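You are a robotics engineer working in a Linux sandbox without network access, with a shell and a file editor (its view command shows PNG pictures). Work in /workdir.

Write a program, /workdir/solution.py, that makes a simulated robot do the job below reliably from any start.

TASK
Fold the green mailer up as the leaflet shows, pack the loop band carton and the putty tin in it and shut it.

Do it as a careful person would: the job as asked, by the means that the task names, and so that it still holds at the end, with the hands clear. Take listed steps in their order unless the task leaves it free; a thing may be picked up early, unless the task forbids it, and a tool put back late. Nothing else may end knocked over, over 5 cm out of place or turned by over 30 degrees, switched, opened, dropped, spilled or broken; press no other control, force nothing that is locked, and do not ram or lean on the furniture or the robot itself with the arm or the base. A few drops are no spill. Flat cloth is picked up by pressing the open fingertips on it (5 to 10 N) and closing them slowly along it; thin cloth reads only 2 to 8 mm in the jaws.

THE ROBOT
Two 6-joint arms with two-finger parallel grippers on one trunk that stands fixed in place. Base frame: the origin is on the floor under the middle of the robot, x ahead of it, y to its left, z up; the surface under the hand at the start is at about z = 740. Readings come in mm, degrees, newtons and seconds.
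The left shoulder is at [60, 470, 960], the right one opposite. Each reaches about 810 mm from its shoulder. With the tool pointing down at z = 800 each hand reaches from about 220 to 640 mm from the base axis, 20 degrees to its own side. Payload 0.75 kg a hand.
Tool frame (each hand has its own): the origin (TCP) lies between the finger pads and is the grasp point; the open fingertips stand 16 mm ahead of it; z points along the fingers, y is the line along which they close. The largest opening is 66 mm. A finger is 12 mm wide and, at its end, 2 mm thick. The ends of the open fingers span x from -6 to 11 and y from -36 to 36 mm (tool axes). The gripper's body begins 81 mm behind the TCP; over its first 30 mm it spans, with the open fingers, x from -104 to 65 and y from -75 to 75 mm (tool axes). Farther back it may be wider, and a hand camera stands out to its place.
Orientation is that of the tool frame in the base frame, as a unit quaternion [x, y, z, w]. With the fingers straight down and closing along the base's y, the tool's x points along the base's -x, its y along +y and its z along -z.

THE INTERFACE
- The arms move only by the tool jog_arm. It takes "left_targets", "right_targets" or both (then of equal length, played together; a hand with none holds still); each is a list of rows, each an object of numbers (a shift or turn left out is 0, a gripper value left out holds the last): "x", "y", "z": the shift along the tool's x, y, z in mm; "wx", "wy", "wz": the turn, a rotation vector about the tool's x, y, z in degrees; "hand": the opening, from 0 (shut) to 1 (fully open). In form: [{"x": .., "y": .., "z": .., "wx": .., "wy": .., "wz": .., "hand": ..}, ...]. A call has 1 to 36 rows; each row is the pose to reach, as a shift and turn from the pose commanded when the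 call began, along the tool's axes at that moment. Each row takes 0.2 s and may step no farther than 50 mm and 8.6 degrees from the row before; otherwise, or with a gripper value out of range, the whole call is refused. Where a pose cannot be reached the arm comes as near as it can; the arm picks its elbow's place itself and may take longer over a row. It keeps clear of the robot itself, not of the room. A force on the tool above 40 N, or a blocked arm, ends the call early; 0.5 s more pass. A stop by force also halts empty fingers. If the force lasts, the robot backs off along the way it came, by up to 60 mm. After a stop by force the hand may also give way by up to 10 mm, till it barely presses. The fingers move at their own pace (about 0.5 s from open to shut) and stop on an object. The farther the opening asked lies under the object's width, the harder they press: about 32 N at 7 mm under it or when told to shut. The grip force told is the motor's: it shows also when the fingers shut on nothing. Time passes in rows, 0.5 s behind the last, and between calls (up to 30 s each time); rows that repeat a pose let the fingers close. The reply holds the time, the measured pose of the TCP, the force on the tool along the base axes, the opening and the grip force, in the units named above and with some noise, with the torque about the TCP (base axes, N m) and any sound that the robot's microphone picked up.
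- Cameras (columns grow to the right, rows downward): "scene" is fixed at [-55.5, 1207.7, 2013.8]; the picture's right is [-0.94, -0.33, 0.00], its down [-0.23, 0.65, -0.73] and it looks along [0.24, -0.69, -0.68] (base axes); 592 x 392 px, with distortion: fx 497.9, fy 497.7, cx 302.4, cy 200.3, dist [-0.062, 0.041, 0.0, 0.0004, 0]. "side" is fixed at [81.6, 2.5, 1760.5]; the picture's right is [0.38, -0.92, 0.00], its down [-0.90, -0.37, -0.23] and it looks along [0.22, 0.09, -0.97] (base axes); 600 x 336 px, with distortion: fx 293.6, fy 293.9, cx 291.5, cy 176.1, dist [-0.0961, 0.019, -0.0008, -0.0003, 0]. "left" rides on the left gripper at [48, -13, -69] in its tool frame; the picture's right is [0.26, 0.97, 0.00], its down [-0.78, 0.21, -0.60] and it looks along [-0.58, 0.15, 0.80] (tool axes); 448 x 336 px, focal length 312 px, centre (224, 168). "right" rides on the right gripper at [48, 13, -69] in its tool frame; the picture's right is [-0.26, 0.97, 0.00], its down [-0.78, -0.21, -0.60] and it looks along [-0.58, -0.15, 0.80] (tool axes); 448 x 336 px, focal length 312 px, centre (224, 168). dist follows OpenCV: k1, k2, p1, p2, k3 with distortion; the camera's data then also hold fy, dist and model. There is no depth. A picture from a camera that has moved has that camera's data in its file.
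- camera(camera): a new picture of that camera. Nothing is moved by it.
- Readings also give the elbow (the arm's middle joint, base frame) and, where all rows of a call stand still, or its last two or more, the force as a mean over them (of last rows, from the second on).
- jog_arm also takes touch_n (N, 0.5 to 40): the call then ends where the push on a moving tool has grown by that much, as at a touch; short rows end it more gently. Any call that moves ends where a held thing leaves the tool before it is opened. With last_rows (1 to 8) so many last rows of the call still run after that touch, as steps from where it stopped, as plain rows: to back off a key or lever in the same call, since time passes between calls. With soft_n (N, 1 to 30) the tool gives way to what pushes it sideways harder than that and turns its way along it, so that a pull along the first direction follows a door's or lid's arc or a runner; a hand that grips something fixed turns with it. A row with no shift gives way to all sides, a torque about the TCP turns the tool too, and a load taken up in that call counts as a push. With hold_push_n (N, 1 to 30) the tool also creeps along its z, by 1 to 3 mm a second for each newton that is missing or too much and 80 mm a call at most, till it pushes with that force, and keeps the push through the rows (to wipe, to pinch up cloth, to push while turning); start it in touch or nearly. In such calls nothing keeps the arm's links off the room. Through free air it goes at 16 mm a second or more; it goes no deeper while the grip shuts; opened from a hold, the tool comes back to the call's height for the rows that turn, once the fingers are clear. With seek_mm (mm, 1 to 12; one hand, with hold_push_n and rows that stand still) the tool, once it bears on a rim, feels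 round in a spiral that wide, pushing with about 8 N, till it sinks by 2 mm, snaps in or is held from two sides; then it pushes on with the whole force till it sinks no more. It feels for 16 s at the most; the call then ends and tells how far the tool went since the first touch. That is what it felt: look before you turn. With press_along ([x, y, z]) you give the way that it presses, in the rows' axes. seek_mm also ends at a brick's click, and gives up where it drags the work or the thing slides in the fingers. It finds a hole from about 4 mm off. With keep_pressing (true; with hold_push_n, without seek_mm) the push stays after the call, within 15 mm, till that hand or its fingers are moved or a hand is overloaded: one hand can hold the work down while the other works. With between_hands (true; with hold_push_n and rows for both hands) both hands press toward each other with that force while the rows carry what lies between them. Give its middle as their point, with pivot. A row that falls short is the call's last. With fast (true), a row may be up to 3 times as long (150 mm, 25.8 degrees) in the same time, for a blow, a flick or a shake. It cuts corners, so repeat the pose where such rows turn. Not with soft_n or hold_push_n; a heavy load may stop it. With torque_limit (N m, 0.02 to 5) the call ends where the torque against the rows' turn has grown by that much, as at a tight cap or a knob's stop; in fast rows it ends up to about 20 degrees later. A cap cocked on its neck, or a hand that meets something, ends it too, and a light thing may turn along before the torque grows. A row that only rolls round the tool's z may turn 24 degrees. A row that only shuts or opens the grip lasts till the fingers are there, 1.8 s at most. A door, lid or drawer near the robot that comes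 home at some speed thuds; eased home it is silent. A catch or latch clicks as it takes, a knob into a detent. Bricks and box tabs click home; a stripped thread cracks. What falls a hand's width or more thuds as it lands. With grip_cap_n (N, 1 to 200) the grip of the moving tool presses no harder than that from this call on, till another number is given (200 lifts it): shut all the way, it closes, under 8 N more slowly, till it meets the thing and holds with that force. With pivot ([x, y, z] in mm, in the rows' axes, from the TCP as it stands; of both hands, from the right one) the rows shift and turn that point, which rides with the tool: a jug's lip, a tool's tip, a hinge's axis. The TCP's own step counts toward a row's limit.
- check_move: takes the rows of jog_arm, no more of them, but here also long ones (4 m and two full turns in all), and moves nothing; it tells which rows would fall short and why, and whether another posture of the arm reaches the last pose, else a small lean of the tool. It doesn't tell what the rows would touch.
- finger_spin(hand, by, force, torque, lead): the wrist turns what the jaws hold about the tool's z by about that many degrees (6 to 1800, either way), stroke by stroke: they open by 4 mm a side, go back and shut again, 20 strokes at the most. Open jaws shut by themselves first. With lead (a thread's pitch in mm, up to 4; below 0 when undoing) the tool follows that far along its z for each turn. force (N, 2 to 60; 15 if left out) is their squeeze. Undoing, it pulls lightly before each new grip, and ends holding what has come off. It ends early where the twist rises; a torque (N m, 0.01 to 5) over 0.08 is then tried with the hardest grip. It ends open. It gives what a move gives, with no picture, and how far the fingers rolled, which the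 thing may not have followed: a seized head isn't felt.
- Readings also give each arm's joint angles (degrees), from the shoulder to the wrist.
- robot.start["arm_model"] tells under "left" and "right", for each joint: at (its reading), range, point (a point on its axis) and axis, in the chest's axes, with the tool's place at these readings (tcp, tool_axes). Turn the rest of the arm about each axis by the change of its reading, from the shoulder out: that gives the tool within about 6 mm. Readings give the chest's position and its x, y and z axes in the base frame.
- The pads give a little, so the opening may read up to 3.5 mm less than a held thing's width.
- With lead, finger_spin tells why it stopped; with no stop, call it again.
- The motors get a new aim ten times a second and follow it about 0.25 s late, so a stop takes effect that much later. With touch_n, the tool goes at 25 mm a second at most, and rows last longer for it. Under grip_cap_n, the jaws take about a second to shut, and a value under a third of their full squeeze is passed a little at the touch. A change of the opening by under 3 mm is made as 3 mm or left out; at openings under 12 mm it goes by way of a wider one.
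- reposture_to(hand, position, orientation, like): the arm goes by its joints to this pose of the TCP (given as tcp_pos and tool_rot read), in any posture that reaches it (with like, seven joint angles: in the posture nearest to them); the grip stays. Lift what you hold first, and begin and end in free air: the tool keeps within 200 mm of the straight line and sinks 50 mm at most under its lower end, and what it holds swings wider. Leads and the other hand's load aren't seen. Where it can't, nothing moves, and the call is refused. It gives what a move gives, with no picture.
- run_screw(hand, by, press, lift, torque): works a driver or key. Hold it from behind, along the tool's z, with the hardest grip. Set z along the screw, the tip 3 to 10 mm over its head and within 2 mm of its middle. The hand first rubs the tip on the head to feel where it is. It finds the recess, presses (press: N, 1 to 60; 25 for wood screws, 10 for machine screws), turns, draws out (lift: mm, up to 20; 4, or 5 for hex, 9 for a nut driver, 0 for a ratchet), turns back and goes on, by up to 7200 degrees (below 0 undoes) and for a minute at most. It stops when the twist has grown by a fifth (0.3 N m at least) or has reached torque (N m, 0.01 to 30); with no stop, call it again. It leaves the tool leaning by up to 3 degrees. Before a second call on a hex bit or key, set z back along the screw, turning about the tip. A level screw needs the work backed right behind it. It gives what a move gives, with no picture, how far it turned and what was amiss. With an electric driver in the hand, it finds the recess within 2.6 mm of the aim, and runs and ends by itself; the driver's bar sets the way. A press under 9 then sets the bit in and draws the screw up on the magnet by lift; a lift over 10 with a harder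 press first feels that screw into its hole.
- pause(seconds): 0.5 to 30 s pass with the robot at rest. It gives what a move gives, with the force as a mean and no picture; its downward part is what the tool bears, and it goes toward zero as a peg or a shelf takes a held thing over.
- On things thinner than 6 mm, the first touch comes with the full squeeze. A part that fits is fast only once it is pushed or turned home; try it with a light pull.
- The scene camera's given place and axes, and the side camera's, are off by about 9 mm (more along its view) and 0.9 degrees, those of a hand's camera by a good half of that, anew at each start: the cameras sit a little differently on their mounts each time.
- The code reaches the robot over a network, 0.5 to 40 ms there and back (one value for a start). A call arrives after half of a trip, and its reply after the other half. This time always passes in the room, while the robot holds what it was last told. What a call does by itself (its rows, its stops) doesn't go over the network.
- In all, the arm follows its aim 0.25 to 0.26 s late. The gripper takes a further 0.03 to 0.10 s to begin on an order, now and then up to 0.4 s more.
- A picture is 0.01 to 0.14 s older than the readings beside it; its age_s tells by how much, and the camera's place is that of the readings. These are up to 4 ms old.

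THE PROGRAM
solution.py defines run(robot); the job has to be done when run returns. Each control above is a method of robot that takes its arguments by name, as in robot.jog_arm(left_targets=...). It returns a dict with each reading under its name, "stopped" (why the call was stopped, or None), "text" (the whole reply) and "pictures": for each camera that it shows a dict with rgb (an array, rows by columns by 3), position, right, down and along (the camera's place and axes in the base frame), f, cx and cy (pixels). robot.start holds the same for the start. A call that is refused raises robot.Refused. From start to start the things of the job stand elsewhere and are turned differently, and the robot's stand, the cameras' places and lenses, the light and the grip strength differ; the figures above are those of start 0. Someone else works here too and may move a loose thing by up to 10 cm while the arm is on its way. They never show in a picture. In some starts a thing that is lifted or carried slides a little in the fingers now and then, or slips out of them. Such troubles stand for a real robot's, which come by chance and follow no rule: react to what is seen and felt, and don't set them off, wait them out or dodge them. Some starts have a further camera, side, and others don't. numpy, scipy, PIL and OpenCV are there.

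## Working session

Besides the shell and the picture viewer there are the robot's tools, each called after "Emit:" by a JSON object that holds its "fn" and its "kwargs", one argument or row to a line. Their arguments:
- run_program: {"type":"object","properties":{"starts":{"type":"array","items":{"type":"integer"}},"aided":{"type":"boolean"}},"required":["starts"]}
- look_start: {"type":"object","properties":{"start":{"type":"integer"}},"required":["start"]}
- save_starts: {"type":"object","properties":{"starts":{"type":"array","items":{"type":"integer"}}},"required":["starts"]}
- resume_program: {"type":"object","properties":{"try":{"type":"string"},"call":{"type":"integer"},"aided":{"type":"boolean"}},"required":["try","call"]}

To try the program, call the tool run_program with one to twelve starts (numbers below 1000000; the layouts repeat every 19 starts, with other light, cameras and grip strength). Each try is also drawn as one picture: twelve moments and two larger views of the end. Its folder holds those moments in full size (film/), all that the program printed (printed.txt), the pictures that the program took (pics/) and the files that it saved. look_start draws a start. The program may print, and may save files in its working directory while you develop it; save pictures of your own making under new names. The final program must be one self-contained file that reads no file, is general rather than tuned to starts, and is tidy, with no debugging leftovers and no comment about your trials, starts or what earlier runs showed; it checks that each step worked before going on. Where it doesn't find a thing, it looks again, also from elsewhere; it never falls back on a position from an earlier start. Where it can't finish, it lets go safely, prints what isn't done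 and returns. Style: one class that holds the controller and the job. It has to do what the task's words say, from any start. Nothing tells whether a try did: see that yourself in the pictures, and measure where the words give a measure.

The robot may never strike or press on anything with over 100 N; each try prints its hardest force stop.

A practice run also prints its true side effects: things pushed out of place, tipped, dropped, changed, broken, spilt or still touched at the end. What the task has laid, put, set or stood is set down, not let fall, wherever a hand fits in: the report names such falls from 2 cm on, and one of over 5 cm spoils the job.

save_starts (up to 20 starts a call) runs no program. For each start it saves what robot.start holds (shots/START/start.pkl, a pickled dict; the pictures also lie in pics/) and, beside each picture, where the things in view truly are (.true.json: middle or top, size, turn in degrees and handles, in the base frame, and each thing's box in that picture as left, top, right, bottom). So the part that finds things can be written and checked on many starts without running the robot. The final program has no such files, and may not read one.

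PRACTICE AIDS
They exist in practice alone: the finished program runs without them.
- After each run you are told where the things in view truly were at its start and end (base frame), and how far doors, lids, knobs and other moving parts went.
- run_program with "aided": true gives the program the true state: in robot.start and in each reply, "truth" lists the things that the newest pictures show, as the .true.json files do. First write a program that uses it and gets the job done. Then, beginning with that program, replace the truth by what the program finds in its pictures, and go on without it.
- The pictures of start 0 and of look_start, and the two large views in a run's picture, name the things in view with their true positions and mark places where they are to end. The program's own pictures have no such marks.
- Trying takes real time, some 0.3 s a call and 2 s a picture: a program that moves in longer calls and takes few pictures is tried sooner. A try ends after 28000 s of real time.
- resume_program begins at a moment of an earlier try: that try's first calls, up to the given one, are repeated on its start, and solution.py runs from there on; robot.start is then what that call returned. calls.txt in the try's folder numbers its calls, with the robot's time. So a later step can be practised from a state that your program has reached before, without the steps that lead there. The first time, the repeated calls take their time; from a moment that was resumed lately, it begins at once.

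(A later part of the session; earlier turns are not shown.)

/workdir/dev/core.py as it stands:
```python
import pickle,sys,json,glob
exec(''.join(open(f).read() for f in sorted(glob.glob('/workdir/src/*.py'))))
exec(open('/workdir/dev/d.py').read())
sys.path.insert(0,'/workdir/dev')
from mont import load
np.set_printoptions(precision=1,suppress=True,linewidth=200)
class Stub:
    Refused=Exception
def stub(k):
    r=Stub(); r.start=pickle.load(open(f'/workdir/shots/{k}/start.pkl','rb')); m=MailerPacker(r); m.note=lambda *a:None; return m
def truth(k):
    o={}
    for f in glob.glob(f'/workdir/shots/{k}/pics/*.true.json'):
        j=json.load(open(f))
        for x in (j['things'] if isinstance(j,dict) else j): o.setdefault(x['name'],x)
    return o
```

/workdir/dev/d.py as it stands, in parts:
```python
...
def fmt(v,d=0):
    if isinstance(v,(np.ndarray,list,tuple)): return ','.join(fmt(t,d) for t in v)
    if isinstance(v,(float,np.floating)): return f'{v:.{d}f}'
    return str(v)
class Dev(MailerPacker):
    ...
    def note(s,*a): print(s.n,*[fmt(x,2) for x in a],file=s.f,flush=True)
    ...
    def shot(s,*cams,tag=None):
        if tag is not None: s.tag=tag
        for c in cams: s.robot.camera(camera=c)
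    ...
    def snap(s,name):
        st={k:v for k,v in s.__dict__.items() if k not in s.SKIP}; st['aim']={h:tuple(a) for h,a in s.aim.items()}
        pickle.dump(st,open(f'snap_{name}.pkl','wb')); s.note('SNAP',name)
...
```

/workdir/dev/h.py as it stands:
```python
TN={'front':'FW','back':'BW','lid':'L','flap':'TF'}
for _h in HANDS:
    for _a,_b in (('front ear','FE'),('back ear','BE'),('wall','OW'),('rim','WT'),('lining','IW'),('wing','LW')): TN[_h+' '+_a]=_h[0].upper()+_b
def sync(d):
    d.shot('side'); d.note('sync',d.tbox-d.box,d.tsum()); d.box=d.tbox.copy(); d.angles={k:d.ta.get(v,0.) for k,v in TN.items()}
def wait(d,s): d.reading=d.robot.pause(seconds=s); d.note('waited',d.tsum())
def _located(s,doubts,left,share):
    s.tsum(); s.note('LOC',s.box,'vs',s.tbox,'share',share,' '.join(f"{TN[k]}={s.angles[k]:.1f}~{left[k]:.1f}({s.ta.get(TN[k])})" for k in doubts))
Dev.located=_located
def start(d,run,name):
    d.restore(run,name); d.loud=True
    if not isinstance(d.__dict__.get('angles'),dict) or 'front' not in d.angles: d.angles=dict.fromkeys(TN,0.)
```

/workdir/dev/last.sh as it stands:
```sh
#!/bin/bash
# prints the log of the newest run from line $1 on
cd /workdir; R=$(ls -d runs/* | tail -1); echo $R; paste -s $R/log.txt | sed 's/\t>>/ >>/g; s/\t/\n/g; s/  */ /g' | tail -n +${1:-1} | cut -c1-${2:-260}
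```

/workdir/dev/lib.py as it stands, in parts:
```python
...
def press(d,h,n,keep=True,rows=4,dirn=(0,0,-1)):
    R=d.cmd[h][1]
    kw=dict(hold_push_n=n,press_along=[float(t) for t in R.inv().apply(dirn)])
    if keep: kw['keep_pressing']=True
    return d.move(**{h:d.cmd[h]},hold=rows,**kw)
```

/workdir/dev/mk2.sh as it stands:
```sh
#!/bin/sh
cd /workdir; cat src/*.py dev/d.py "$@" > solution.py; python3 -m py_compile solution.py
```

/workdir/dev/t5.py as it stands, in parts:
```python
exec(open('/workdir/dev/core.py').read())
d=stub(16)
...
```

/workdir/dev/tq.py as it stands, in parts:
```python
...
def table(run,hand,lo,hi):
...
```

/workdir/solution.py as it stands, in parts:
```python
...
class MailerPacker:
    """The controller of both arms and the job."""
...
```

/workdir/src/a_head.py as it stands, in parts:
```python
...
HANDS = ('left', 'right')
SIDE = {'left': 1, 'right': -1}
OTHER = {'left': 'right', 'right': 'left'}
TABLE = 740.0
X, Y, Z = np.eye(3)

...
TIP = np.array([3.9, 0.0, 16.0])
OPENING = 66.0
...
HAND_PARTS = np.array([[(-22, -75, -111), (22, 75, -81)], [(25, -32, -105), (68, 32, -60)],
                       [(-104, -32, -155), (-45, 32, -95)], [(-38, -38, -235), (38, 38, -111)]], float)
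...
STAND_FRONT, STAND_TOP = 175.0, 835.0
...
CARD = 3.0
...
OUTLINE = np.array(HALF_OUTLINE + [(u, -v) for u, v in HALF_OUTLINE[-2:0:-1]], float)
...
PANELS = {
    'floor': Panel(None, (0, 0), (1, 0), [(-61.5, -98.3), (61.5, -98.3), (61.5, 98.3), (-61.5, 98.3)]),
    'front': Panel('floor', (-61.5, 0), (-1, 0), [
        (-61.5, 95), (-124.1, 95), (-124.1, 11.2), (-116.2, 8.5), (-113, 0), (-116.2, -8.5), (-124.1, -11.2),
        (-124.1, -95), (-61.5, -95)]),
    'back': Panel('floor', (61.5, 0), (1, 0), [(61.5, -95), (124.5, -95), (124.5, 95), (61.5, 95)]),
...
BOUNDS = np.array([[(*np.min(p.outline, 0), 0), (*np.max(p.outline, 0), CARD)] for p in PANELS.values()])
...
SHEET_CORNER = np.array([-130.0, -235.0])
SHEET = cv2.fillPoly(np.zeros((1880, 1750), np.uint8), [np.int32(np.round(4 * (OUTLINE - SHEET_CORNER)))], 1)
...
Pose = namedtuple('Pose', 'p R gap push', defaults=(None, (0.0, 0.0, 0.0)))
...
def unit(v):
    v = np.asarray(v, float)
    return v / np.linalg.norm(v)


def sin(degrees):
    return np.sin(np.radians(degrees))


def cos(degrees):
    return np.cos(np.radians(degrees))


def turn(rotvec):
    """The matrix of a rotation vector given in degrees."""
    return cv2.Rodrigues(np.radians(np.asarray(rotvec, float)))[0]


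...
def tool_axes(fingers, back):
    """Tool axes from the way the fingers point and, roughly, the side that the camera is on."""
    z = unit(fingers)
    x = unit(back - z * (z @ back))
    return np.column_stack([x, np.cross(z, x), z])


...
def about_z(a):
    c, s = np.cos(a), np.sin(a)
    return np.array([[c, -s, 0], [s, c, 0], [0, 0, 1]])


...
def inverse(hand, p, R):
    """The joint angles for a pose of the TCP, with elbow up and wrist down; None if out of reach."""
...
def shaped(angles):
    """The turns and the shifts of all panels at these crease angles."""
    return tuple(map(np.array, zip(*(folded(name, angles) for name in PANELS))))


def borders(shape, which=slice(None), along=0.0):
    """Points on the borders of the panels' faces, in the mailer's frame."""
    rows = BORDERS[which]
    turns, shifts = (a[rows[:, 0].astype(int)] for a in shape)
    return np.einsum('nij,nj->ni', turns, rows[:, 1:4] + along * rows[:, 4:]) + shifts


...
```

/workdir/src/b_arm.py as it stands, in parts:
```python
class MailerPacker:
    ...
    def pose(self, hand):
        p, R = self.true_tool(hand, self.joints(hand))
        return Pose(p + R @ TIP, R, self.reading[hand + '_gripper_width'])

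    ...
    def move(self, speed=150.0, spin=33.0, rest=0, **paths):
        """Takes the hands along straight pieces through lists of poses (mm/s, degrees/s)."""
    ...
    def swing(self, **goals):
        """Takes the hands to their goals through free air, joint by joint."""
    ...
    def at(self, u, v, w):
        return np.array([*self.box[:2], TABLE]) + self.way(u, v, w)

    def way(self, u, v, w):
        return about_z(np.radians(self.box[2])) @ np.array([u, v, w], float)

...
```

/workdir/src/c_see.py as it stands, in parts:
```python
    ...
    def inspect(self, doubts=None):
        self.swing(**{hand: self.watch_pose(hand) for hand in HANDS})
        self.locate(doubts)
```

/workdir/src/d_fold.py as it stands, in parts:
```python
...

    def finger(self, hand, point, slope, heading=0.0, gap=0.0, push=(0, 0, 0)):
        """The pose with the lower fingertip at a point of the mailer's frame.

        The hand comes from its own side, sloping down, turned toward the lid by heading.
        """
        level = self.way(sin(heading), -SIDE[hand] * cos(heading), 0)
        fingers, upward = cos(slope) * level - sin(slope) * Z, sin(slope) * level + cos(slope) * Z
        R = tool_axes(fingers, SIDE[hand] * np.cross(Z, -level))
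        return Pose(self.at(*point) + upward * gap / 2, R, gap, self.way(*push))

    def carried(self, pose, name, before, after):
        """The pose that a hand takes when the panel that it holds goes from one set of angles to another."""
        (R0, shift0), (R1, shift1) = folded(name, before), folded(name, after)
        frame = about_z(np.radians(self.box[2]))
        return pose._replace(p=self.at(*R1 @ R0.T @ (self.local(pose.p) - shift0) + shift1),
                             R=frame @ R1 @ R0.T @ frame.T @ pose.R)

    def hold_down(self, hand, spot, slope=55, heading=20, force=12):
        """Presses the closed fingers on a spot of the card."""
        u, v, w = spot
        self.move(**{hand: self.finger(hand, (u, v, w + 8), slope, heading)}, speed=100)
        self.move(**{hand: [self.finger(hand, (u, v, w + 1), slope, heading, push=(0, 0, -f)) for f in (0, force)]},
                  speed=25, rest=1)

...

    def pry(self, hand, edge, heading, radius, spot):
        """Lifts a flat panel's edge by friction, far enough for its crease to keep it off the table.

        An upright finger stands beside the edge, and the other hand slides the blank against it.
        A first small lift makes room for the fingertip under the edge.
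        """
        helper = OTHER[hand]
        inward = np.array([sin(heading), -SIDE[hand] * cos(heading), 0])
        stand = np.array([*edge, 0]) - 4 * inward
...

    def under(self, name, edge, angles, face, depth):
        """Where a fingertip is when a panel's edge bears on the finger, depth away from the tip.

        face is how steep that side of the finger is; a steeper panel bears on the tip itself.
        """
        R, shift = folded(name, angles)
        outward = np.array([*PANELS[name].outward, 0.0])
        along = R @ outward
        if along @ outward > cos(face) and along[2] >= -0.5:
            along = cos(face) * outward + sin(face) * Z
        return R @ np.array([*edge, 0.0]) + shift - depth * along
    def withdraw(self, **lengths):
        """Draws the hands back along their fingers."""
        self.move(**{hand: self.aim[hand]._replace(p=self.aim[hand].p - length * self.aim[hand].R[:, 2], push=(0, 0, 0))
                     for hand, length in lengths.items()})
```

```bash
cd /workdir && python3 - <<'E'
s=open('src/d_fold.py').read()
a=s.index('    def pry('); b=s.index('    def under(')
s=s[:a]+'''    def slide(self, goal, carrying=None):
        """Takes the mailer to another place under the fingers that press on it; a hand may also carry it."""
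        start, aims = self.box.copy(), dict(self.aim)
        paths = {hand: [] for hand in HANDS}
        for t in np.linspace(0, 1, 7):
            box = start + t * (goal - start)
            R = about_z(np.radians(box[2] - start[2]))
            for hand, aim in aims.items():
                p = np.append(box[:2], TABLE) + R @ (aim.p - np.append(start[:2], TABLE))
                paths[hand].append(aim._replace(p=p, R=R @ aim.R))
        for hand, path in paths.items():
            drags = [unit(b.p - a.p + 1e-9) * TABLE_FRICTION * -a.push[2] for a, b in zip(path, path[1:])]
            paths[hand] = [pose._replace(push=pose.push + drag) for pose, drag in zip(path, drags[:1] + drags)] + path[-1:]
        self.move(**paths, speed=60, spin=15, rest=1)
        self.box = np.array(goal, float)

    def pry(self, hand, edge, heading, radius, holder):
        """Lifts a flat panel's edge by friction, far enough for its crease to keep it off the table.

        An upright finger stands beside the edge, and the other hand slides the blank against it.
        """
        helper = OTHER[hand]
        inward = np.array([sin(heading), -SIDE[hand] * cos(heading), 0])
        stand = np.array([*edge, 0]) - 3.5 * inward

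        def lifter(inset, height, force=0.0, down=0.0):
            return self.finger(hand, stand + inset * inward + height * Z, 80, heading, OPENING, force * inward - down * Z)

        self.swing(**{hand: lifter(0, 80), helper: holder._replace(p=holder.p + 80 * Z)})
        self.move(**{hand: lifter(0, 8), helper: holder._replace(p=holder.p + 8 * Z)}, speed=100)
        self.move(**{hand: [lifter(0, 0.5), lifter(0, 0.5, down=3)]}, speed=20, rest=1)
        self.press({helper: holder}, 12)
        held = self.aim[helper]
        held = held._replace(p=held.p - self.way(*4 * inward))
        self.move(**{helper: held._replace(push=held.push - self.way(*5 * inward))}, speed=5, rest=2)
        self.move(**{hand: [lifter(2, 0.5, 4, 2)] * 2})
        for angle in (6, 15, 28, 42):
            self.move(**{hand: lifter(2 + radius * (1 - cos(angle)), radius * sin(angle), 4)}, speed=30)
        self.move(**{hand: self.aim[hand]._replace(push=(0, 0, 0)), helper: held}, rest=1)
        self.move(**{hand: self.aim[hand]._replace(p=self.aim[hand].p - self.way(*25 * inward))}, speed=25)
        self.box[:2] -= self.way(*3.5 * inward)[:2]

'''+s[b:]
a=s.index('    def hold_down('); b=s.index('    def slide(')
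s=s[:a]+'''    def press(self, poses, force):
        """Lowers closed fingers to these poses on the card, and presses."""
        self.move(**{hand: pose._replace(p=pose.p + 8 * Z) for hand, pose in poses.items()}, speed=100)
        self.move(**{hand: [pose._replace(p=pose.p + Z, push=-f * Z) for f in (0, force)] for hand, pose in poses.items()},
                  speed=25, rest=1)

    def let_up(self, hands, height=25):
        """Takes the push off fingers before lifting them, so that they drag nothing along."""
        paths = {}
        for hand in hands:
            aim = self.aim[hand]
            free = aim._replace(p=np.append(self.pose(hand).p[:2], aim.p[2]), push=(0, 0, 0))
            self.aim[hand] = free._replace(push=(0, 0, aim.push[2]))
            paths[hand] = [self.aim[hand], free, free, free._replace(p=free.p + height * Z)]
        self.move(**paths, speed=80)

'''+s[b:]
s+='''    # ---------------------------------------------------------------- the steps of the leaflet

    def shift_blank(self, goal):
        poses = {hand: self.finger(hand, (60, 75 * SIDE[hand], CARD), 58) for hand in HANDS}
        self.swing(**{hand: pose._replace(p=pose.p + 80 * Z) for hand, pose in poses.items()})
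        self.press(poses, 7)
        self.slide(np.array(goal, float))
        self.let_up(HANDS, 60)

    def raise_back(self):
        """Takes the lid by a wing and with it bends the back wall far over, so that it stays upright."""
        fingers = -(sin(20) * X + cos(20) * Y)
        flat = Pose(self.at(*np.array([212, 140.7, CARD / 2]) + 16 * fingers),
                    tool_axes(self.way(*fingers), self.way(1, 0, 0)), 0.0)
        home = self.box.copy()

        def grip(back, wing):
            box, self.box = self.box, home
            local = self.carried(flat, 'left wing', {}, {'left wing': wing, 'back': back, 'lid': 2})
            p, R = self.local(local.p), about_z(np.radians(box[2] - home[2])) @ local.R
            self.box = box
            return Pose(self.at(*p), R, 0.0)

        taken = grip(0, 42)
        upward = taken.R[:, 1] * np.sign(taken.R[2, 1])
        entry = [Pose(self.at(212 + 0.36 * (v - 140), v, w) + 17 * upward, taken.R, 34.0)
                 for v, w in ((160, 70), (150, 12), (143, 3.5), (132, 4.5))]
        holder = self.finger('right', (-30, -140, CARD), 45, 10)
        self.swing(left=entry[0], right=holder._replace(p=holder.p + 70 * Z))
        self.press({'right': holder}, 12)
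        self.move(left=entry[1], speed=80)
        self.move(left=entry[2:] + [taken._replace(gap=34.0)], speed=25)
        self.move(left=taken, rest=4)
        self.move(left=[grip(*a) for a in ((8, 40), (20, 35), (35, 28), (50, 20), (65, 12))], speed=60, spin=25)
        self.slide(np.array([395.0, 0, 0]))
        for back in (80, 95, 110, 125, 135, 145):
            self.move(left=grip(back, 5), speed=60, spin=25)
        self.shot('side', 'scene')
        self.reading = self.robot.pause(seconds=15)
        self.move(left=[grip(back, 5) for back in (130, 115, 100, 86)], speed=60, spin=25)
        self.move(left=self.aim['left']._replace(gap=40.0), rest=3)
        self.withdraw(left=60)
        self.let_up(['right'], 50)
        self.angles.update({'back': 84, 'left wing': 15})

'''
open('src/d_fold.py','w').write(s)
s=open('src/a_head.py').read()
s=s.replace("TABLE = 740.0\n","TABLE, TABLE_FRICTION = 740.0, 0.35\n")
open('src/a_head.py','w').write(s)
E
cat > dev/e20.py <<'E'
def main(d):
    start(d,'012_start16','cal'); d.inspect(); d.shift_blank((300,20,8)); d.inspect()
    for k in range(4):
        d.pry('left',(198,140.7),0,54,d.finger('right',(190,-40,3),55,20))
        d.let_up(['right'],60); d.withdraw(left=60); d.angles['left wing']=10; d.inspect({'left wing':15})
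        if d.angles['left wing']>7: break
    d.snap('wing')
    d.raise_back()
    d.shot('scene','side'); d.snap('back')
E
sh dev/mk2.sh dev/h.py dev/e20.py
```

```text
(no output)
```

Emit:
{"fn": "resume_program", "kwargs": {
  "try": "012_start16",
  "call": 39,
  "aided": true
}}

```text
start 16: the program ran to its end; ended at 151 s after 53 calls; force stops 0; side effects: none; picture: runs/030_start16/film.png
truly, at the start (base frame, mm): green mailer middle [311.0, -11.0, 741.0], turned -88.0 degrees; loop band carton middle [234.0, 358.0, 749.0], turned -5.0 degrees; green mailer inside top [315.0, -11.0, 743.0], turned -88.0 degrees; putty tin middle [430.0, -255.0, 749.0], turned 87.0 degrees; green mailer right outer wall middle [314.0, -141.0, 741.0], turned to 0.0 degrees (shut 90.0, open 0.0); green mailer right back ear middle [406.0, -131.0, 741.0], turned to 0.0 degrees (shut 90.0, open 0.0); green mailer right wall top middle [315.0, -176.0, 741.0], turned to 0.0 degrees (shut 90.0, open 0.0); green mailer back wall middle [404.0, -8.0, 741.0], turned to -0.0 degrees (shut 90.0, open 0.0); green mailer right inner wall middle [316.0, -210.0, 741.0], turned to 0.0 degrees (shut 90.0, open 0.0); green mailer right front ear middle [222.0, -136.0, 741.0], turned to -0.0 degrees (shut 90.0, open 0.0); green mailer front wall middle [218.0, -13.0, 741.0], turned to 0.0 degrees (shut 90.0, open 0.0); green mailer left outer wall middle [307.0, 119.0, 741.0], turned to 0.0 degrees (shut 90.0, open 0.0); green mailer left wall top middle [306.0, 154.0, 741.0], turned to 0.0 degrees (shut 90.0, open 0.0); green mailer left back ear middle [399.0, 114.0, 741.0], turned to 0.0 degrees (shut 90.0, open 0.0); green mailer left inner wall middle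 [305.0, 188.0, 741.0], turned to 0.0 degrees (shut 90.0, open 0.0); green mailer right lid wing middle [499.0, -116.0, 741.0], turned to 0.0 degrees (shut 90.0, open 0.0)
truly, at the end (base frame, mm): green mailer middle [389.0, 0.0, 742.0], turned -91.0 degrees; loop band carton middle [234.0, 358.0, 749.0], turned -5.0 degrees; green mailer inside top [393.0, 0.0, 743.0], turned -91.0 degrees; putty tin middle [431.0, -259.0, 749.0], turned 88.0 degrees; green mailer right wall top middle [386.0, -165.0, 742.0], turned to 0.6 degrees (shut 90.0, open 0.0); green mailer right outer wall middle [387.0, -130.0, 741.0], turned to -0.0 degrees (shut 90.0, open 0.0); green mailer right inner wall middle [385.0, -199.0, 742.0], turned to -0.0 degrees (shut 90.0, open 0.0); green mailer right front ear middle [295.0, -120.0, 742.0], turned to 1.3 degrees (shut 90.0, open 0.0); green mailer left lid wing middle [466.0, 108.0, 864.0], turned to 13.2 degrees (shut 90.0, open 0.0); green mailer right back ear middle [455.0, -124.0, 771.0], turned to -1.2 degrees (shut 90.0, open 0.0); green mailer right lid wing middle [466.0, -112.0, 864.0], turned to 1.0 degrees (shut 90.0, open 0.0); green mailer left back ear middle [460.0, 121.0, 771.0], turned to -1.2 degrees (shut 90.0, open 0.0); green mailer left inner wall middle [394.0, 199.0, 742.0], turned to 0.0 degrees (shut 90.0, open 0.0); green mailer front wall middle [297.0, 2.0, 742.0], turned to 0.0 degrees (shut 90.0, open 0.0); green mailer left wall top middle [393.0, 165.0, 742.0], turned to 0.0 degrees (shut 90.0, open 0.0); green mailer back wall middle [457.0, -1.0, 773.0], turned to 78.9 degrees (shut 90.0, open 0.0)
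truly, parts that move: green mailer right outer wall turns from 90 (shut) to 0 (open) degrees: 0 at the start, -0.1 to 1.6 on the way, -0 at the end; green mailer right back ear turns from 90 (shut) to 0 (open) degrees: 0 at the start, -2.8 to 1.5 on the way, -1.2 at the end; green mailer right wall top turns from 90 (shut) to 0 (open) degrees: 0 at the start, 0 to 0.6 on the way, 0.6 at the end; green mailer back wall turns from 90 (shut) to 0 (open) degrees: -0 at the start, -0 to 79.1 on the way, 78.9 at the end; green mailer right inner wall turns from 90 (shut) to 0 (open) degrees: 0 at the start, 0 to 0 on the way, -0 at the end; green mailer right front ear turns from 90 (shut) to 0 (open) degrees: -0 at the start, -0 to 1.6 on the way, 1.3 at the end; green mailer front wall turns from 90 (shut) to 0 (open) degrees: 0 at the start, 0 to 0 on the way, 0 at the end; green mailer left outer wall turns from 90 (shut) to 0 (open) degrees: 0 at the start, -0.1 to 0.1 on the way, 0 at the end
```

```bash
cd /workdir && bash dev/last.sh 1 170 | grep -v ' cam [lr]'
```

```text
runs/030_start16
40 l -121,182,201 e 1.7,-0.9,0.5 F 0,1,4 g66 | r -131,-172,200 e 0.4,0.6,1.7 F -0,-1,4 g66 @311,-11,741 y2 t0
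42 LOC 316.02,-6.90,1.57 vs 311.00,-11.00,2.00 share 0.77 
43 l 60,75,83 e 2.1,0.2,1.1 F -7,7,3 g0 | r 60,-75,83 e 1.2,-1.9,0.2 F -7,-7,3 g0 @311,-11,741 y2 t0
44 l 60,75,11 e 1.2,0.7,0.1 F -5,5,5 g0 | r 60,-75,11 e 1.0,-1.2,0.2 F -5,-4,5 g0 @311,-11,741 y2 t0
45 l 60,75,4 e 2.1,0.2,0.0 F -5,8,14 g0 | r 60,-75,4 e 1.8,-1.4,-0.1 F -5,-7,15 g0 @311,-11,742 y2 t0
46 l 36,109,4 e 1.8,1.9,-0.1 F 6,-6,-4 g0 | r 53,-40,4 e 7.4,-5.6,-0.1 F -1,-6,12 g0 @304,10,742 y6 t0
47 l 62,77,64 e -0.2,-0.1,-0.0 F 1,-1,-7 g0 | r 67,-81,64 e -1.7,0.8,-0.6 F 3,2,-7 g0 @303,10,741 y6 t0
48 l -104,196,201 e 0.8,-2.0,1.7 F 3,-9,0 g66 | r -139,-163,200 e -0.5,-0.0,1.3 F 6,9,-2 g66 @303,10,741 y6 t0
50 LOC 308.83,14.84,6.52 vs 303.00,10.00,6.00 share 0.70 
51 l 198,112,86 e 1.6,2.0,0.3 F -11,10,1 g66 | r 190,-40,83 e 2.5,-2.0,2.8 F -12,-8,3 g0 @303,10,741 y6 t0
52 l 198,112,14 e 1.1,1.6,0.0 F -2,2,4 g66 | r 190,-40,11 e 2.5,-1.4,1.4 F -10,-8,5 g0 @303,10,741 y6 t0
53 l 198,112,6 e 1.7,1.4,0.5 F 6,-4,9 g66 @303,10,741 y6 t0
54 r 190,-40,11 e 2.9,-0.9,1.4 F -9,-7,5 g0 @303,10,741 y6 t0
55 r 190,-40,4 e 1.7,-1.5,-0.8 F -8,-5,15 g0 @303,10,742 y6 t0
56 r 190,-36,4 e 2.7,-2.3,-1.1 F -6,-10,13 g0 @304,13,742 y7 t0
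57 l 198,110,6 e 1.9,1.9,0.4 F -13,14,8 g66 @304,13,742 y7 t0
58 l 198,109,11 e 1.5,1.9,-3.1 F 8,-2,-8 g66 @304,13,742 y7 t0 LLW:2
59 l 198,108,20 e 1.6,2.9,-3.1 F 3,2,-10 g66 @304,13,742 y7 t0 LLW:11
60 l 198,103,31 e 1.6,4.5,-4.9 F -1,6,-8 g66 @304,13,742 y7 t0 LLW:21.5
61 l 198,96,42 e -7.5,-11.5,1.9 F 0,-1,-8 g66 @304,14,742 y7 t0 LLW:8.2
62 l 198,96,42 e 2.3,-1.2,2.6 F 7,-6,-5 g66 | r 190,-36,4 e 2.5,-1.9,-0.9 F 6,3,12 g0 @304,14,742 y7 t0 LLW:8.2
63 l 198,121,42 e 1.8,-1.0,0.5 F 14,-12,-4 g66 @304,14,742 y7 t0 LLW:8.2
64 r 193,-41,64 e -1.4,0.1,-2.2 F 2,1,-8 g0 @304,14,742 y7 t0 LLW:8.2
65 l 198,128,101 e 0.1,-0.4,-0.2 F 0,-1,-8 g66 @304,14,742 y7 t0 LLW:8.2
66 l -110,191,201 e 2.1,-0.5,2.0 F 4,-9,-1 g66 | r -137,-165,200 e 3.6,-0.1,3.3 F 5,10,-1 g66 @304,14,742 y7 t0
68 LOC 308.94,17.58,6.73 vs 304.00,14.00,7.00 share 0.74 LLW=8.7~1.4(8.2)
68 SNAP wing
69 l 219,149,83 e -0.9,1.4,0.9 F -11,5,4 g34 | r -30,-140,73 e -0.4,1.3,0.5 F 1,0,5 g0 @304,14,742 y7 t0 LLW:8.2
70 l 219,149,83 e -0.6,1.4,0.9 F -10,4,2 g34 | r -30,-140,73 e -0.4,1.1,-0.4 F 0,0,4 g0 @304,14,742 y7 t0 LLW:8.2
71 r -30,-140,11 e 0.4,0.5,1.5 F -4,-3,6 g0 @304,14,742 y7 t0 LLW:8.2
72 r -30,-140,4 e 0.8,0.5,0.0 F -2,-2,16 g0 @304,14,742 y7 t0 LLW:8.2
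73 l 215,139,25 e 0.6,0.5,0.1 F -11,5,7 g34 @304,14,742 y7 t0 LLW:8.2
74 l 206,116,30 e 1.5,3.7,-1.5 F 16,-5,-8 g34 @304,14,744 y7 t2 BW:1 LLW:13.4 RBE:1.5 RFE:1.6 ROW:1.6
75 l 206,116,30 e -0.8,-0.4,-0.1 F 13,-4,-0 g2 @303,14,742 y7 t0 BW:0.7 L:0.8 LLW:40.8 RBE:1 RFE:1
76 l 113,125,137 e 2.8,2.5,-2.0 F 10,-2,-9 g2 @298,15,744 y9 t1 BW:53.4 L:12.7 LLW:10.5 RBE:1.4 RFE:1.4 RLW:1.1 ROW:1.2
77 l 210,83,137 e 2.2,2.4,-1.4 F -12,5,3 g2 | r 37,-163,4 e -5.3,5.2,-0.4 F -9,-3,20 g0 @380,1,744 y1 t1 BW:54.2 L:10.9 LLW:11.1 RBE:1.3 RFE:1.3 RLW:1.1 ROW:1.3
78 l 81,126,145 e 4.0,2.6,0.5 F 13,-3,-8 g2 @380,1,743 y1 t1 L:12.4 LLW:4.8 RBE:1.3 RFE:1.3 RLW:1.1 ROW:1 RWT:0.6
79 l 43,126,145 e 4.5,3.6,2.2 F 12,-1,-7 g2 @380,1,742 y1 t0 L:12.9 LLW:5.1 RBE:1.3 RFE:1.3 RLW:1.1 RWT:0.6
80 l 6,126,135 e 6.4,3.8,5.0 F 7,-1,-4 g2 @380,1,742 y1 t0 L:15 LLW:5.6 RBE:1.3 RFE:1.3 RLW:1.1 RWT:0.6
81 l -27,126,117 e 5.0,3.1,7.5 F -0,4,12 g2 @381,1,741 y1 t0 L:22.2 LLW:6.6 RBE:1.3 RFE:1.3 RLW:1.1 RWT:0.6
82 l -45,126,100 e 2.8,1.9,4.8 F 1,4,9 g2 @385,0,741 y0 t0 LLW:7.8 RBE:1.3 RFE:1.3 RLW:1.1 RWT:0.6
83 l -61,126,79 e 2.2,2.0,5.0 F 1,2,8 g2 @386,-1,741 y-1 t0 LLW:8 RFE:1.3 RLW:1.1 RWT:0.6
84 cam side @386,-1,741 y-1 t0 LLW:8 RFE:1.3 RLW:1.1 RWT:0.6
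85 cam scene @386,-1,741 y-1 t0 LLW:8 RFE:1.3 RLW:1.1 RWT:0.6
87 l 65,126,146 e 1.4,0.5,0.1 F -9,2,4 g2 @388,-1,742 y-1 t0 L:5.2 LBE:-1.2 LLW:6.4 RBE:-1.2 RFE:1.3 RLW:1 RWT:0.6
88 l 65,126,146 e 1.8,0.6,-0.1 F -5,1,3 g40 @388,-1,742 y-1 t0 L:5.2 LBE:-1.2 LLW:13.2 RBE:-1.2 RFE:1.3 RLW:1 RWT:0.6
89 l 61,182,167 e 3.0,2.7,1.0 F 11,-3,-6 g40 @388,-1,742 y-1 t0 BW:79.1 LBE:-1.2 LLW:13.2 RBE:-1.2 RFE:1.3 RLW:1 RWT:0.6
90 r -33,-136,54 e 0.4,0.3,-1.8 F 6,5,-9 g0 @389,0,742 y-1 t0 BW:78.9 LBE:-1.2 LLW:13.2 RBE:-1.2 RFE:1.3 RLW:1 RWT:0.6
91 cam scene @389,0,742 y-1 t0 BW:78.9 LBE:-1.2 LLW:13.2 RBE:-1.2 RFE:1.3 RLW:1 RWT:0.6
92 cam side @389,0,742 y-1 t0 BW:78.9 LBE:-1.2 LLW:13.2 RBE:-1.2 RFE:1.3 RLW:1 RWT:0.6
92 SNAP back
```

```bash
cd /workdir
cat > dev/clash.py <<'E'
def _grid(lo,hi,n=4):
    g=np.stack(np.meshgrid(*[np.linspace(a,b,max(2,int((b-a)/14)+1)) for a,b in zip(lo,hi)]),-1).reshape(-1,3)
    return g[(np.isclose(g,lo)|np.isclose(g,hi)).any(1)]
_PARTS=[(n,_grid(*p)) for n,p in zip(('rail','cam','housing','motor'),HAND_PARTS)]
def hand_points(pose):
    f=[]
    for z in np.arange(0,-82,-8.):
        t=16-z; k=min(t,26)/26; e=max(0,t-26)/71
        for x in (-1-8.6*k-8*e,4,8.9+5.6*k+5*e):
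            for y in (2.2*k+2*e,1.7+10.6*k+14*e):
                for s in (-1,1): f.append((x,s*((pose.gap or 0)/2+y),z))
    return [(n,pose.p+(P-TIP)@pose.R.T) for n,P in _PARTS+[('finger',np.array(f))]]
_SD=ndimage.distance_transform_edt(np.pad(SHEET[::4,::4]==0,60,constant_values=True))
def card_gap(d,pose,angles,skip=()):
    out=[]
    T,S=shaped(angles)
    for n,P in hand_points(pose):
        L=(P-[*d.box[:2],TABLE])@about_z(np.radians(d.box[2]))
        out.append((L[:,2].min(),n,'table')); out.append((np.maximum(P[:,0]-STAND_FRONT,P[:,2]-STAND_TOP).min(),n,'stand'))
        for k,name in enumerate(PANELS):
            if n=='finger' and name in skip: continue
            q=(L-S[k])@T[k]; c=np.clip(q,BOUNDS[k,0],BOUNDS[k,1]); ij=np.int32(c[:,:2]-SHEET_CORNER+60.5)
            out.append((np.hypot(np.linalg.norm(q-c,axis=1),_SD[ij[:,1],ij[:,0]]).min(),n,name))
    return sorted(o for o in out if not(o[1]=='finger' and o[2]=='table' and 'table' in skip))
def hand_gap(a,b):
    from scipy.spatial import cKDTree
    return min((cKDTree(P).query(Q)[0].min(),n,m) for n,P in hand_points(a) for m,Q in hand_points(b))
def report(d,angles,skip=(),lim=15,**poses):
    o=[]
    for h,p in poses.items():
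        q=inverse(h,p.p-p.R@TIP,p.R); g=card_gap(d,p,angles,skip)
        o.append(f"{h[0]} {'UNREACH' if q is None else fmt(np.degrees(q[2:]))} "+' '.join(f'{n}/{m}:{v:.0f}' for v,n,m in g[:3] if v<lim))
    if len(poses)==2: o.append('hh %.0f %s/%s'%hand_gap(*poses.values()))
    return ' | '.join(o)
E
python3 - <<'E'
s=open('/workdir/src/d_fold.py').read()
s=s.replace("gap=0.0, push=(0, 0, 0)):","gap=0.0, push=(0, 0, 0), flip=False):").replace("SIDE[hand] * np.cross(Z, -level))","SIDE[hand] * np.cross(Z, level if flip else -level))")
s=s.replace("turned toward the lid by heading.\n","turned toward the lid by heading. Its camera\n        is on the side of the front wall, or with flip on that of the lid.\n")
open('/workdir/src/d_fold.py','w').write(s)
E
echo "exec(open('/workdir/dev/clash.py').read())" >> dev/core.py
cat > dev/t7.py <<'E'
exec(open('/workdir/dev/core.py').read())
d=stub(16); d.box=np.array([405,0,0.]); A={'back':83,'lid':4,'left wing':15}
sk=('floor','table','front')
for spot,sl,hd,fl in (((20,-20),55,15,True),((20,-40),55,15,True),((15,-20),45,15,True),((15,-40),50,30,False),((10,-60),40,20,False)):
  H=d.finger('right',(*spot,3),sl,hd,flip=fl); print(spot,sl,hd,fl)
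  print('  pry',report(d,A,sk,left=d.finger('left',(-127,35,0),80,90,66),right=H))
  for t in (10,90,147):
    a={**A,'front':t}; print('  ',t,report(d,a,sk,left=d.finger('left',d.under('front',(-124.1,55),a,65,11),70,90,40),right=H))
E
python3 dev/t7.py
```

```text
(20, -20) 55 15 True
  pry l 86,-12,48,161  | r 90,51,22,-164 cam/back:0 cam/lid:0 cam/right wing:0 | hh 3 cam/housing
   10 l 97,-29,41,178  | r 90,51,22,-164 cam/back:0 cam/lid:0 cam/right wing:0 | hh 22 cam/housing
   90 l 89,-24,48,166  | r 90,51,22,-164 cam/back:0 cam/lid:0 cam/right wing:0 | hh 22 cam/housing
   147 l 82,-23,47,161  | r 90,51,22,-164 cam/back:0 cam/lid:0 cam/right wing:0 | hh 9 cam/rail
(20, -40) 55 15 True
  pry l 86,-12,48,161  | r 94,56,21,-171 cam/right back ear:0 cam/right wing:0 cam/lid:3 | hh 19 cam/housing
   10 l 97,-29,41,178  | r 94,56,21,-171 cam/right back ear:0 cam/right wing:0 cam/lid:3 | hh 41 cam/housing
   90 l 89,-24,48,166  | r 94,56,21,-171 cam/right back ear:0 cam/right wing:0 cam/lid:3 | hh 40 cam/housing
   147 l 82,-23,47,161  | r 94,56,21,-171 cam/right back ear:0 cam/right wing:0 cam/lid:3 | hh 21 cam/rail
(15, -20) 45 15 True
  pry l 86,-12,48,161  | r 97,96,22,150 cam/lid:0 cam/back:4 cam/right wing:5 | hh 20 cam/housing
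   10 l 97,-29,41,178  | r 97,96,22,150 cam/lid:0 cam/back:4 cam/right wing:5 | hh 37 cam/housing
   90 l 89,-24,48,166  | r 97,96,22,150 cam/lid:0 housing/right front ear:2 cam/back:4 | hh 37 cam/rail
   147 l 82,-23,47,161  | r 97,96,22,150 cam/lid:0 rail/right front ear:2 cam/back:4 | hh 20 cam/rail
(15, -40) 50 30 False
  pry l 86,-12,48,161  | r 101,100,9,-21 housing/right wing:0 | hh 22 cam/cam
   10 l 97,-29,41,178  | r 101,100,9,-21 housing/right wing:0 | hh 48 cam/cam
   90 l 89,-24,48,166  | r 101,100,9,-21 housing/right wing:0 rail/right front ear:0 cam/front:1 | hh 46 cam/cam
   147 l 82,-23,47,161  | r 101,100,9,-21 housing/right wing:0 rail/right front ear:6 finger/right front ear:7 | hh 26 cam/cam
(10, -60) 40 20 False
  pry l 86,-12,48,161  | r 108,124,28,-58 rail/right lining:5 rail/right rim:5 rail/table:8 | hh 47 cam/cam
   10 l 97,-29,41,178  | r 108,124,28,-58 rail/right lining:5 rail/right rim:5 rail/table:8 | hh 74 cam/cam
   90 l 89,-24,48,166  | r 108,124,28,-58 cam/right front ear:0 cam/front:4 rail/right lining:5 | hh 76 cam/rail
   147 l 82,-23,47,161  | r 108,124,28,-58 finger/right front ear:0 rail/right lining:5 rail/right rim:5 | hh 68 cam/cam
```

```bash
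cd /workdir && python3 - <<'E'
s=open('/workdir/src/d_fold.py').read()
s=s.replace("push=(0, 0, 0), flip=False):","push=(0, 0, 0), roll=0.0):").replace("SIDE[hand] * np.cross(Z, level if flip else -level))","SIDE[hand] * np.cross(Z, -level)) @ turn(SIDE[hand] * roll * Z)")
s=s.replace("is on the side of the front wall, or with flip on that of the lid.","is on the side of the front wall, unless it is rolled about the fingers.")
open('/workdir/src/d_fold.py','w').write(s)
E
cat >> dev/clash.py <<'E'
def jmargin(h,p):
    q=inverse(h,p.p-p.R@TIP,p.R)
    if q is None: return -50
    q=np.degrees(q); return min(q[2]-35,q[4]-8,126-q[4],175-abs(q[3]),175-abs(q[5]),70-q[1])
E
cat > dev/t7.py <<'E'
exec(open('/workdir/dev/core.py').read())
d=stub(16); d.box=np.array([400,0,0.]); A={'back':85,'lid':4,'left wing':15}
sk=('floor','table','front'); rng=np.random.default_rng(0); res=[]
for k in range(2500):
    u,v,sl,hd,ro=rng.integers(-8,8)*5,rng.integers(-8,3)*10,rng.integers(8,18)*5,rng.integers(-1,10)*10,rng.integers(-6,6)*30
    H=d.finger('right',(u,v,3),sl,hd,roll=ro); j=jmargin('right',H)
    if j<15: continue
    c=card_gap(d,H,A,sk)[0][0]
    if c<15: continue
    for dv in (50,70):
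      for lr in (0,180):
        if abs(v+dv)<22 or v+dv>85: continue
        L=d.finger('left',(-127,v+dv,0),80,90,66,roll=lr)
        res.append((round(min(c,hand_gap(L,H)[0],j,jmargin('left',L)+8)),dv,lr,u,v,sl,hd,ro,report(d,A,sk,left=L,right=H)))
res.sort(key=lambda r:-r[0])
for r in res[:14]: print(*r)
E
time python3 dev/t7.py
```

```text
22 70 0 -30 10 65 0 -180 l 99,-13,42,161  | r 82,27,35,-148  | hh 24 cam/housing
21 70 0 -40 0 50 -10 -150 l 96,-13,43,162  | r 91,65,35,134  | hh 25 cam/rail
21 70 0 -20 10 65 0 -180 l 99,-13,42,161  | r 80,27,36,-149  | hh 24 cam/housing
17 50 0 -30 10 50 0 90 l 94,-13,44,162  | r 91,67,28,-99  | hh 21 motor/housing
17 70 0 -30 10 50 0 90 l 99,-13,42,161  | r 91,67,28,-99  | hh 29 cam/housing
17 70 180 -30 10 50 0 90 l 97,-13,43,-18  | r 91,67,28,-99  | hh 19 housing/rail
15 70 0 -40 -40 55 0 90 l 86,-12,49,162  | r 100,62,27,-98  | hh 15 motor/housing
15 70 0 -40 -10 55 0 90 l 94,-13,44,162  | r 94,57,27,-90  | hh 15 motor/housing
14 50 0 -35 20 60 0 -180 l 96,-13,43,162  | r 84,37,31,-158  | hh 14 cam/housing
14 70 0 -25 -20 70 0 -180 l 91,-13,46,162  | r 84,21,38,-145  | hh 14 cam/housing
13 70 0 -30 -20 55 0 150 l 91,-13,46,162  | r 95,58,28,-152  | hh 13 cam/housing
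13 70 0 -35 -10 55 0 -60 l 94,-13,44,162  | r 94,57,27,59  | hh 13 cam/cam
13 70 0 -30 0 55 0 60 l 96,-13,43,162  | r 90,53,29,-56  | hh 13 cam/rail
13 70 0 -30 0 55 0 60 l 96,-13,43,162  | r 90,53,29,-56  | hh 13 cam/rail
real	0m17.230s
user	0m17.238s
sys	0m0.078s
```

```bash
cd /workdir && cat > dev/t8.py <<'E'
exec(open('/workdir/dev/core.py').read())
d=stub(16)
for k in range(19):
    t=truth(k); o=[]
    for n,x in t.items():
        if 'leaf' in n or 'sheet' in n or 'card' in n.split(): o.append((n,x.get('centre'),x.get('size'),x.get('yaw')))
    print(k,[ (n,np.round(t[n]['centre'][:2]).tolist(),round(t[n]['yaw'])) for n in ('green mailer','loop band carton','putty tin') if n in t],o, sorted(set(n for n in t if 'mailer' not in n)-{'loop band carton','putty tin'}) if k<2 else '')
for hd in (0,30,40,50,60,75,90):
    Rz=about_z(np.radians(hd)); far=(OUTLINE@Rz[:2,:2].T)[:,0].max(); near=1e9
    for t in range(0,100,5):
        P=borders(shaped({'front':t}))@Rz.T; P=P[P[:,2]>26]
        if len(P): near=min(near,P[:,0].min())
    print(hd,'xmin',round(175+6-near),'far at xmin',round(175+6-near+far))
E
python3 dev/t8.py | sed 's/loop band //; s/green //; s/putty //'
```

```text
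0 [('mailer', [348.0, 68.0], -107), ('carton', [416.0, 370.0], 153), ('tin', [296.0, -256.0], 154)] [] []
1 [('mailer', [303.0, 65.0], -102), ('carton', [302.0, 439.0], 100), ('tin', [421.0, -266.0], 132)] [] ['thumb nut']
2 [('mailer', [350.0, 25.0], -124), ('carton', [395.0, 333.0], 117), ('tin', [337.0, -236.0], -42)] [] 
3 [('mailer', [319.0, 31.0], -70), ('carton', [475.0, 318.0], -75), ('tin', [238.0, -265.0], -142)] [] 
4 [('mailer', [273.0, 41.0], -88), ('carton', [268.0, 416.0], 51), ('tin', [453.0, -277.0], -178)] [] 
5 [('mailer', [325.0, 42.0], -124), ('carton', [378.0, 310.0], 173), ('tin', [369.0, -231.0], 46)] [] 
6 [('mailer', [314.0, 20.0], -114), ('carton', [304.0, 412.0], 12), ('tin', [384.0, -285.0], -138)] [] 
7 [('mailer', [256.0, 30.0], -66), ('carton', [318.0, 348.0], 154), ('tin', [349.0, -255.0], 149)] [] 
8 [('mailer', [327.0, 32.0], -64), ('carton', [442.0, 305.0], 152), ('tin', [386.0, -280.0], 50)] [] 
9 [('mailer', [272.0, -114.0], -96), ('carton', [332.0, 306.0], -82), ('tin', [398.0, -368.0], -52)] [] 
10 [('mailer', [308.0, -12.0], -76), ('carton', [435.0, 308.0], 94), ('tin', [603.0, -268.0], 78)] [] 
11 [('mailer', [296.0, -4.0], -88), ('carton', [330.0, 305.0], 8), ('tin', [463.0, -272.0], -71)] [] 
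12 [('mailer', [305.0, -42.0], -105), ('carton', [244.0, 296.0], -20), ('tin', [368.0, -322.0], -139)] [] 
13 [('mailer', [306.0, 11.0], -74), ('carton', [222.0, 337.0], -33), ('tin', [533.0, -242.0], -162)] [] 
14 [('mailer', [281.0, 88.0], -109), ('carton', [303.0, 402.0], -133), ('tin', [317.0, -344.0], 56)] [] 
15 [('mailer', [256.0, 21.0], -109), ('carton', [217.0, 363.0], -98), ('tin', [345.0, -275.0], -106)] [] 
16 [('mailer', [311.0, -11.0], -88), ('carton', [234.0, 358.0], -5), ('tin', [430.0, -255.0], 87)] [] 
17 [('mailer', [337.0, 22.0], -129), ('carton', [335.0, 343.0], -140), ('tin', [423.0, -277.0], -29)] [] 
18 [('mailer', [324.0, -86.0], -78), ('carton', [348.0, 343.0], 99), ('tin', [562.0, -261.0], -169)] [] 
0 xmin 300 far at xmin 601
30 xmin 343 far at xmin 637
40 xmin 354 far at xmin 629
50 xmin 360 far at xmin 608
60 xmin 360 far at xmin 591
75 xmin 352 far at xmin 587
90 xmin 333 far at xmin 563
```

```bash
cd /workdir && cat >> src/d_fold.py <<'E'
    def raise_front(self):
        def pusher(angle, depth=11.0, off=0.0):
            tip = self.under('front', (-124.1, -30), {'front': angle}, 65, depth) - off * X
            return self.finger('left', np.append(tip[:2], max(tip[2], 1.5)), 70, 90, 40)

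        now = self.angles['front']
        holder = self.finger('right', (0, -135, CARD), 45, 10)
        ready = pusher(now, off=12)
        self.swing(left=ready._replace(p=ready.p + 80 * Z), right=holder._replace(p=holder.p + 70 * Z))
        self.press({'right': holder}, 14)
        self.move(left=ready, speed=80)
        for angle in (now, now + 10, 35, 50, 65):
            self.move(left=pusher(angle, off=-2.5), speed=30)
        for angle in (80, 100, 120, 135, 150):
            self.move(left=pusher(angle), speed=40)
        self.shot('side')
        self.reading = self.robot.pause(seconds=15)
        self.move(left=[pusher(angle) for angle in (135, 120, 105, 90, 75)], speed=40)
        self.withdraw(left=50)
        self.let_up(['right'], 70)
        self.angles['front'] = 88

E
cat > dev/e21.py <<'E'
def main(d):
    start(d,'030_start16','back'); d.inspect({'back':10,'lid':10,'left wing':10})
    for k in range(4):
        d.pry('left',(-124.1,78),90,62.6,d.finger('right',(-30,10,3),65,0,roll=180))
        d.let_up(['right'],70); d.withdraw(left=70); d.angles['front']=10; d.inspect({'front':15})
        if d.angles['front']>6: break
    d.snap('fpry')
    d.raise_front()
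    d.inspect({'front':15}); d.shot('side'); d.snap('front')
E
cat >> dev/h.py <<'E'
_mr=MailerPacker.motor_rows
def _motor_rows(s,hand,poses):
    worst=min((min(g for g in card_gap(s,p,s.angles) if g[1]!='finger') for p in poses[::2]+poses[-1:]))
    hh=min(hand_gap(p,s.aim[OTHER[hand]]) for p in poses[-1:])
    if worst[0]<10: s.note('  CLASH',hand,*worst)
    return _mr(s,hand,poses)
Dev.motor_rows=_motor_rows
E
cat > dev/mk2.sh <<'E'
#!/bin/sh
cd /workdir; cat src/*.py dev/d.py dev/clash.py "$@" > solution.py; python3 -m py_compile solution.py
E
sh dev/mk2.sh dev/h.py dev/e21.py; tail -2 runs/030_start16/calls.txt | cut -c1-100
```

```text
91 150.6 s camera
92 150.7 s camera
```

Emit:
{"fn": "resume_program", "kwargs": {
  "try": "030_start16",
  "call": 92,
  "aided": true
}}

```text
start 16: the program ran to its end; ended at 281 s after 78 calls; force stops 0; side effects: pack box right side is still touched; picture: runs/031_start16/film.png
truly, at the start (base frame, mm): green mailer middle [311.0, -11.0, 741.0], turned -88.0 degrees; loop band carton middle [234.0, 358.0, 749.0], turned -5.0 degrees; green mailer inside top [315.0, -11.0, 743.0], turned -88.0 degrees; putty tin middle [430.0, -255.0, 749.0], turned 87.0 degrees; green mailer right outer wall middle [314.0, -141.0, 741.0], turned to 0.0 degrees (shut 90.0, open 0.0); green mailer right back ear middle [406.0, -131.0, 741.0], turned to 0.0 degrees (shut 90.0, open 0.0); green mailer right wall top middle [315.0, -176.0, 741.0], turned to 0.0 degrees (shut 90.0, open 0.0); green mailer back wall middle [404.0, -8.0, 741.0], turned to -0.0 degrees (shut 90.0, open 0.0); green mailer right inner wall middle [316.0, -210.0, 741.0], turned to 0.0 degrees (shut 90.0, open 0.0); green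 mailer right front ear middle [222.0, -136.0, 741.0], turned to -0.0 degrees (shut 90.0, open 0.0); green mailer front wall middle [218.0, -13.0, 741.0], turned to 0.0 degrees (shut 90.0, open 0.0); green mailer left outer wall middle [307.0, 119.0, 741.0], turned to 0.0 degrees (shut 90.0, open 0.0); green mailer left wall top middle [306.0, 154.0, 741.0], turned to 0.0 degrees (shut 90.0, open 0.0); green mailer left back ear middle [399.0, 114.0, 741.0], turned to 0.0 degrees (shut 90.0, open 0.0); green mailer left inner wall middle [305.0, 188.0, 741.0], turned to 0.0 degrees (shut 90.0, open 0.0); green mailer right lid wing middle [499.0, -116.0, 741.0], turned to 0.0 degrees (shut 90.0, open 0.0)
truly, at the end (base frame, mm): green mailer middle [369.0, 2.0, 741.0], turned -93.0 degrees; loop band carton middle [234.0, 358.0, 749.0], turned -5.0 degrees; green mailer inside top [373.0, 2.0, 743.0], turned -93.0 degrees; putty tin middle [431.0, -259.0, 749.0], turned 88.0 degrees; green mailer right outer wall middle [361.0, -127.0, 741.0], turned to -0.0 degrees (shut 90.0, open 0.0); green mailer right wall top middle [359.0, -162.0, 741.0], turned to 0.5 degrees (shut 90.0, open 0.0); green mailer right inner wall middle [357.0, -196.0, 742.0], turned to -0.0 degrees (shut 90.0, open 0.0); green mailer right back ear middle [431.0, -124.0, 770.0], turned to -1.1 degrees (shut 90.0, open 0.0); green mailer right front ear middle [270.0, -114.0, 742.0], turned to 1.1 degrees (shut 90.0, open 0.0); green mailer front wall middle [276.0, 8.0, 742.0], turned to 0.0 degrees (shut 90.0, open 0.0); green mailer right lid wing middle [450.0, -113.0, 862.0], turned to 1.0 degrees (shut 90.0, open 0.0); green mailer back wall middle [438.0, -2.0, 772.0], turned to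 74.7 degrees (shut 90.0, open 0.0); green mailer left front ear middle [284.0, 130.0, 742.0], turned to 0.0 degrees (shut 90.0, open 0.0); green mailer lid middle [457.0, -3.0, 861.0], turned to 5.4 degrees (shut 90.0, open 0.0); green mailer left outer wall middle [376.0, 132.0, 742.0], turned to 0.0 degrees (shut 90.0, open 0.0); green mailer left lid wing middle [458.0, 107.0, 863.0], turned to 13.2 degrees (shut 90.0, open 0.0)
truly, parts that move: green mailer right outer wall turns from 90 (shut) to 0 (open) degrees: 0 at the start, -0.1 to 1.6 on the way, -0 at the end; green mailer right back ear turns from 90 (shut) to 0 (open) degrees: 0 at the start, -2.8 to 1.5 on the way, -1.1 at the end; green mailer right wall top turns from 90 (shut) to 0 (open) degrees: 0 at the start, 0 to 0.6 on the way, 0.5 at the end; green mailer back wall turns from 90 (shut) to 0 (open) degrees: -0 at the start, -0 to 79.1 on the way, 74.7 at the end; green mailer right inner wall turns from 90 (shut) to 0 (open) degrees: 0 at the start, 0 to 0 on the way, -0 at the end; green mailer right front ear turns from 90 (shut) to 0 (open) degrees: -0 at the start, -0 to 1.6 on the way, 1.1 at the end; green mailer front wall turns from 90 (shut) to 0 (open) degrees: 0 at the start, 0 to 9.9 on the way, 0 at the end; green mailer left outer wall turns from 90 (shut) to 0 (open) degrees: 0 at the start, -0.1 to 0.1 on the way, 0 at the end
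```

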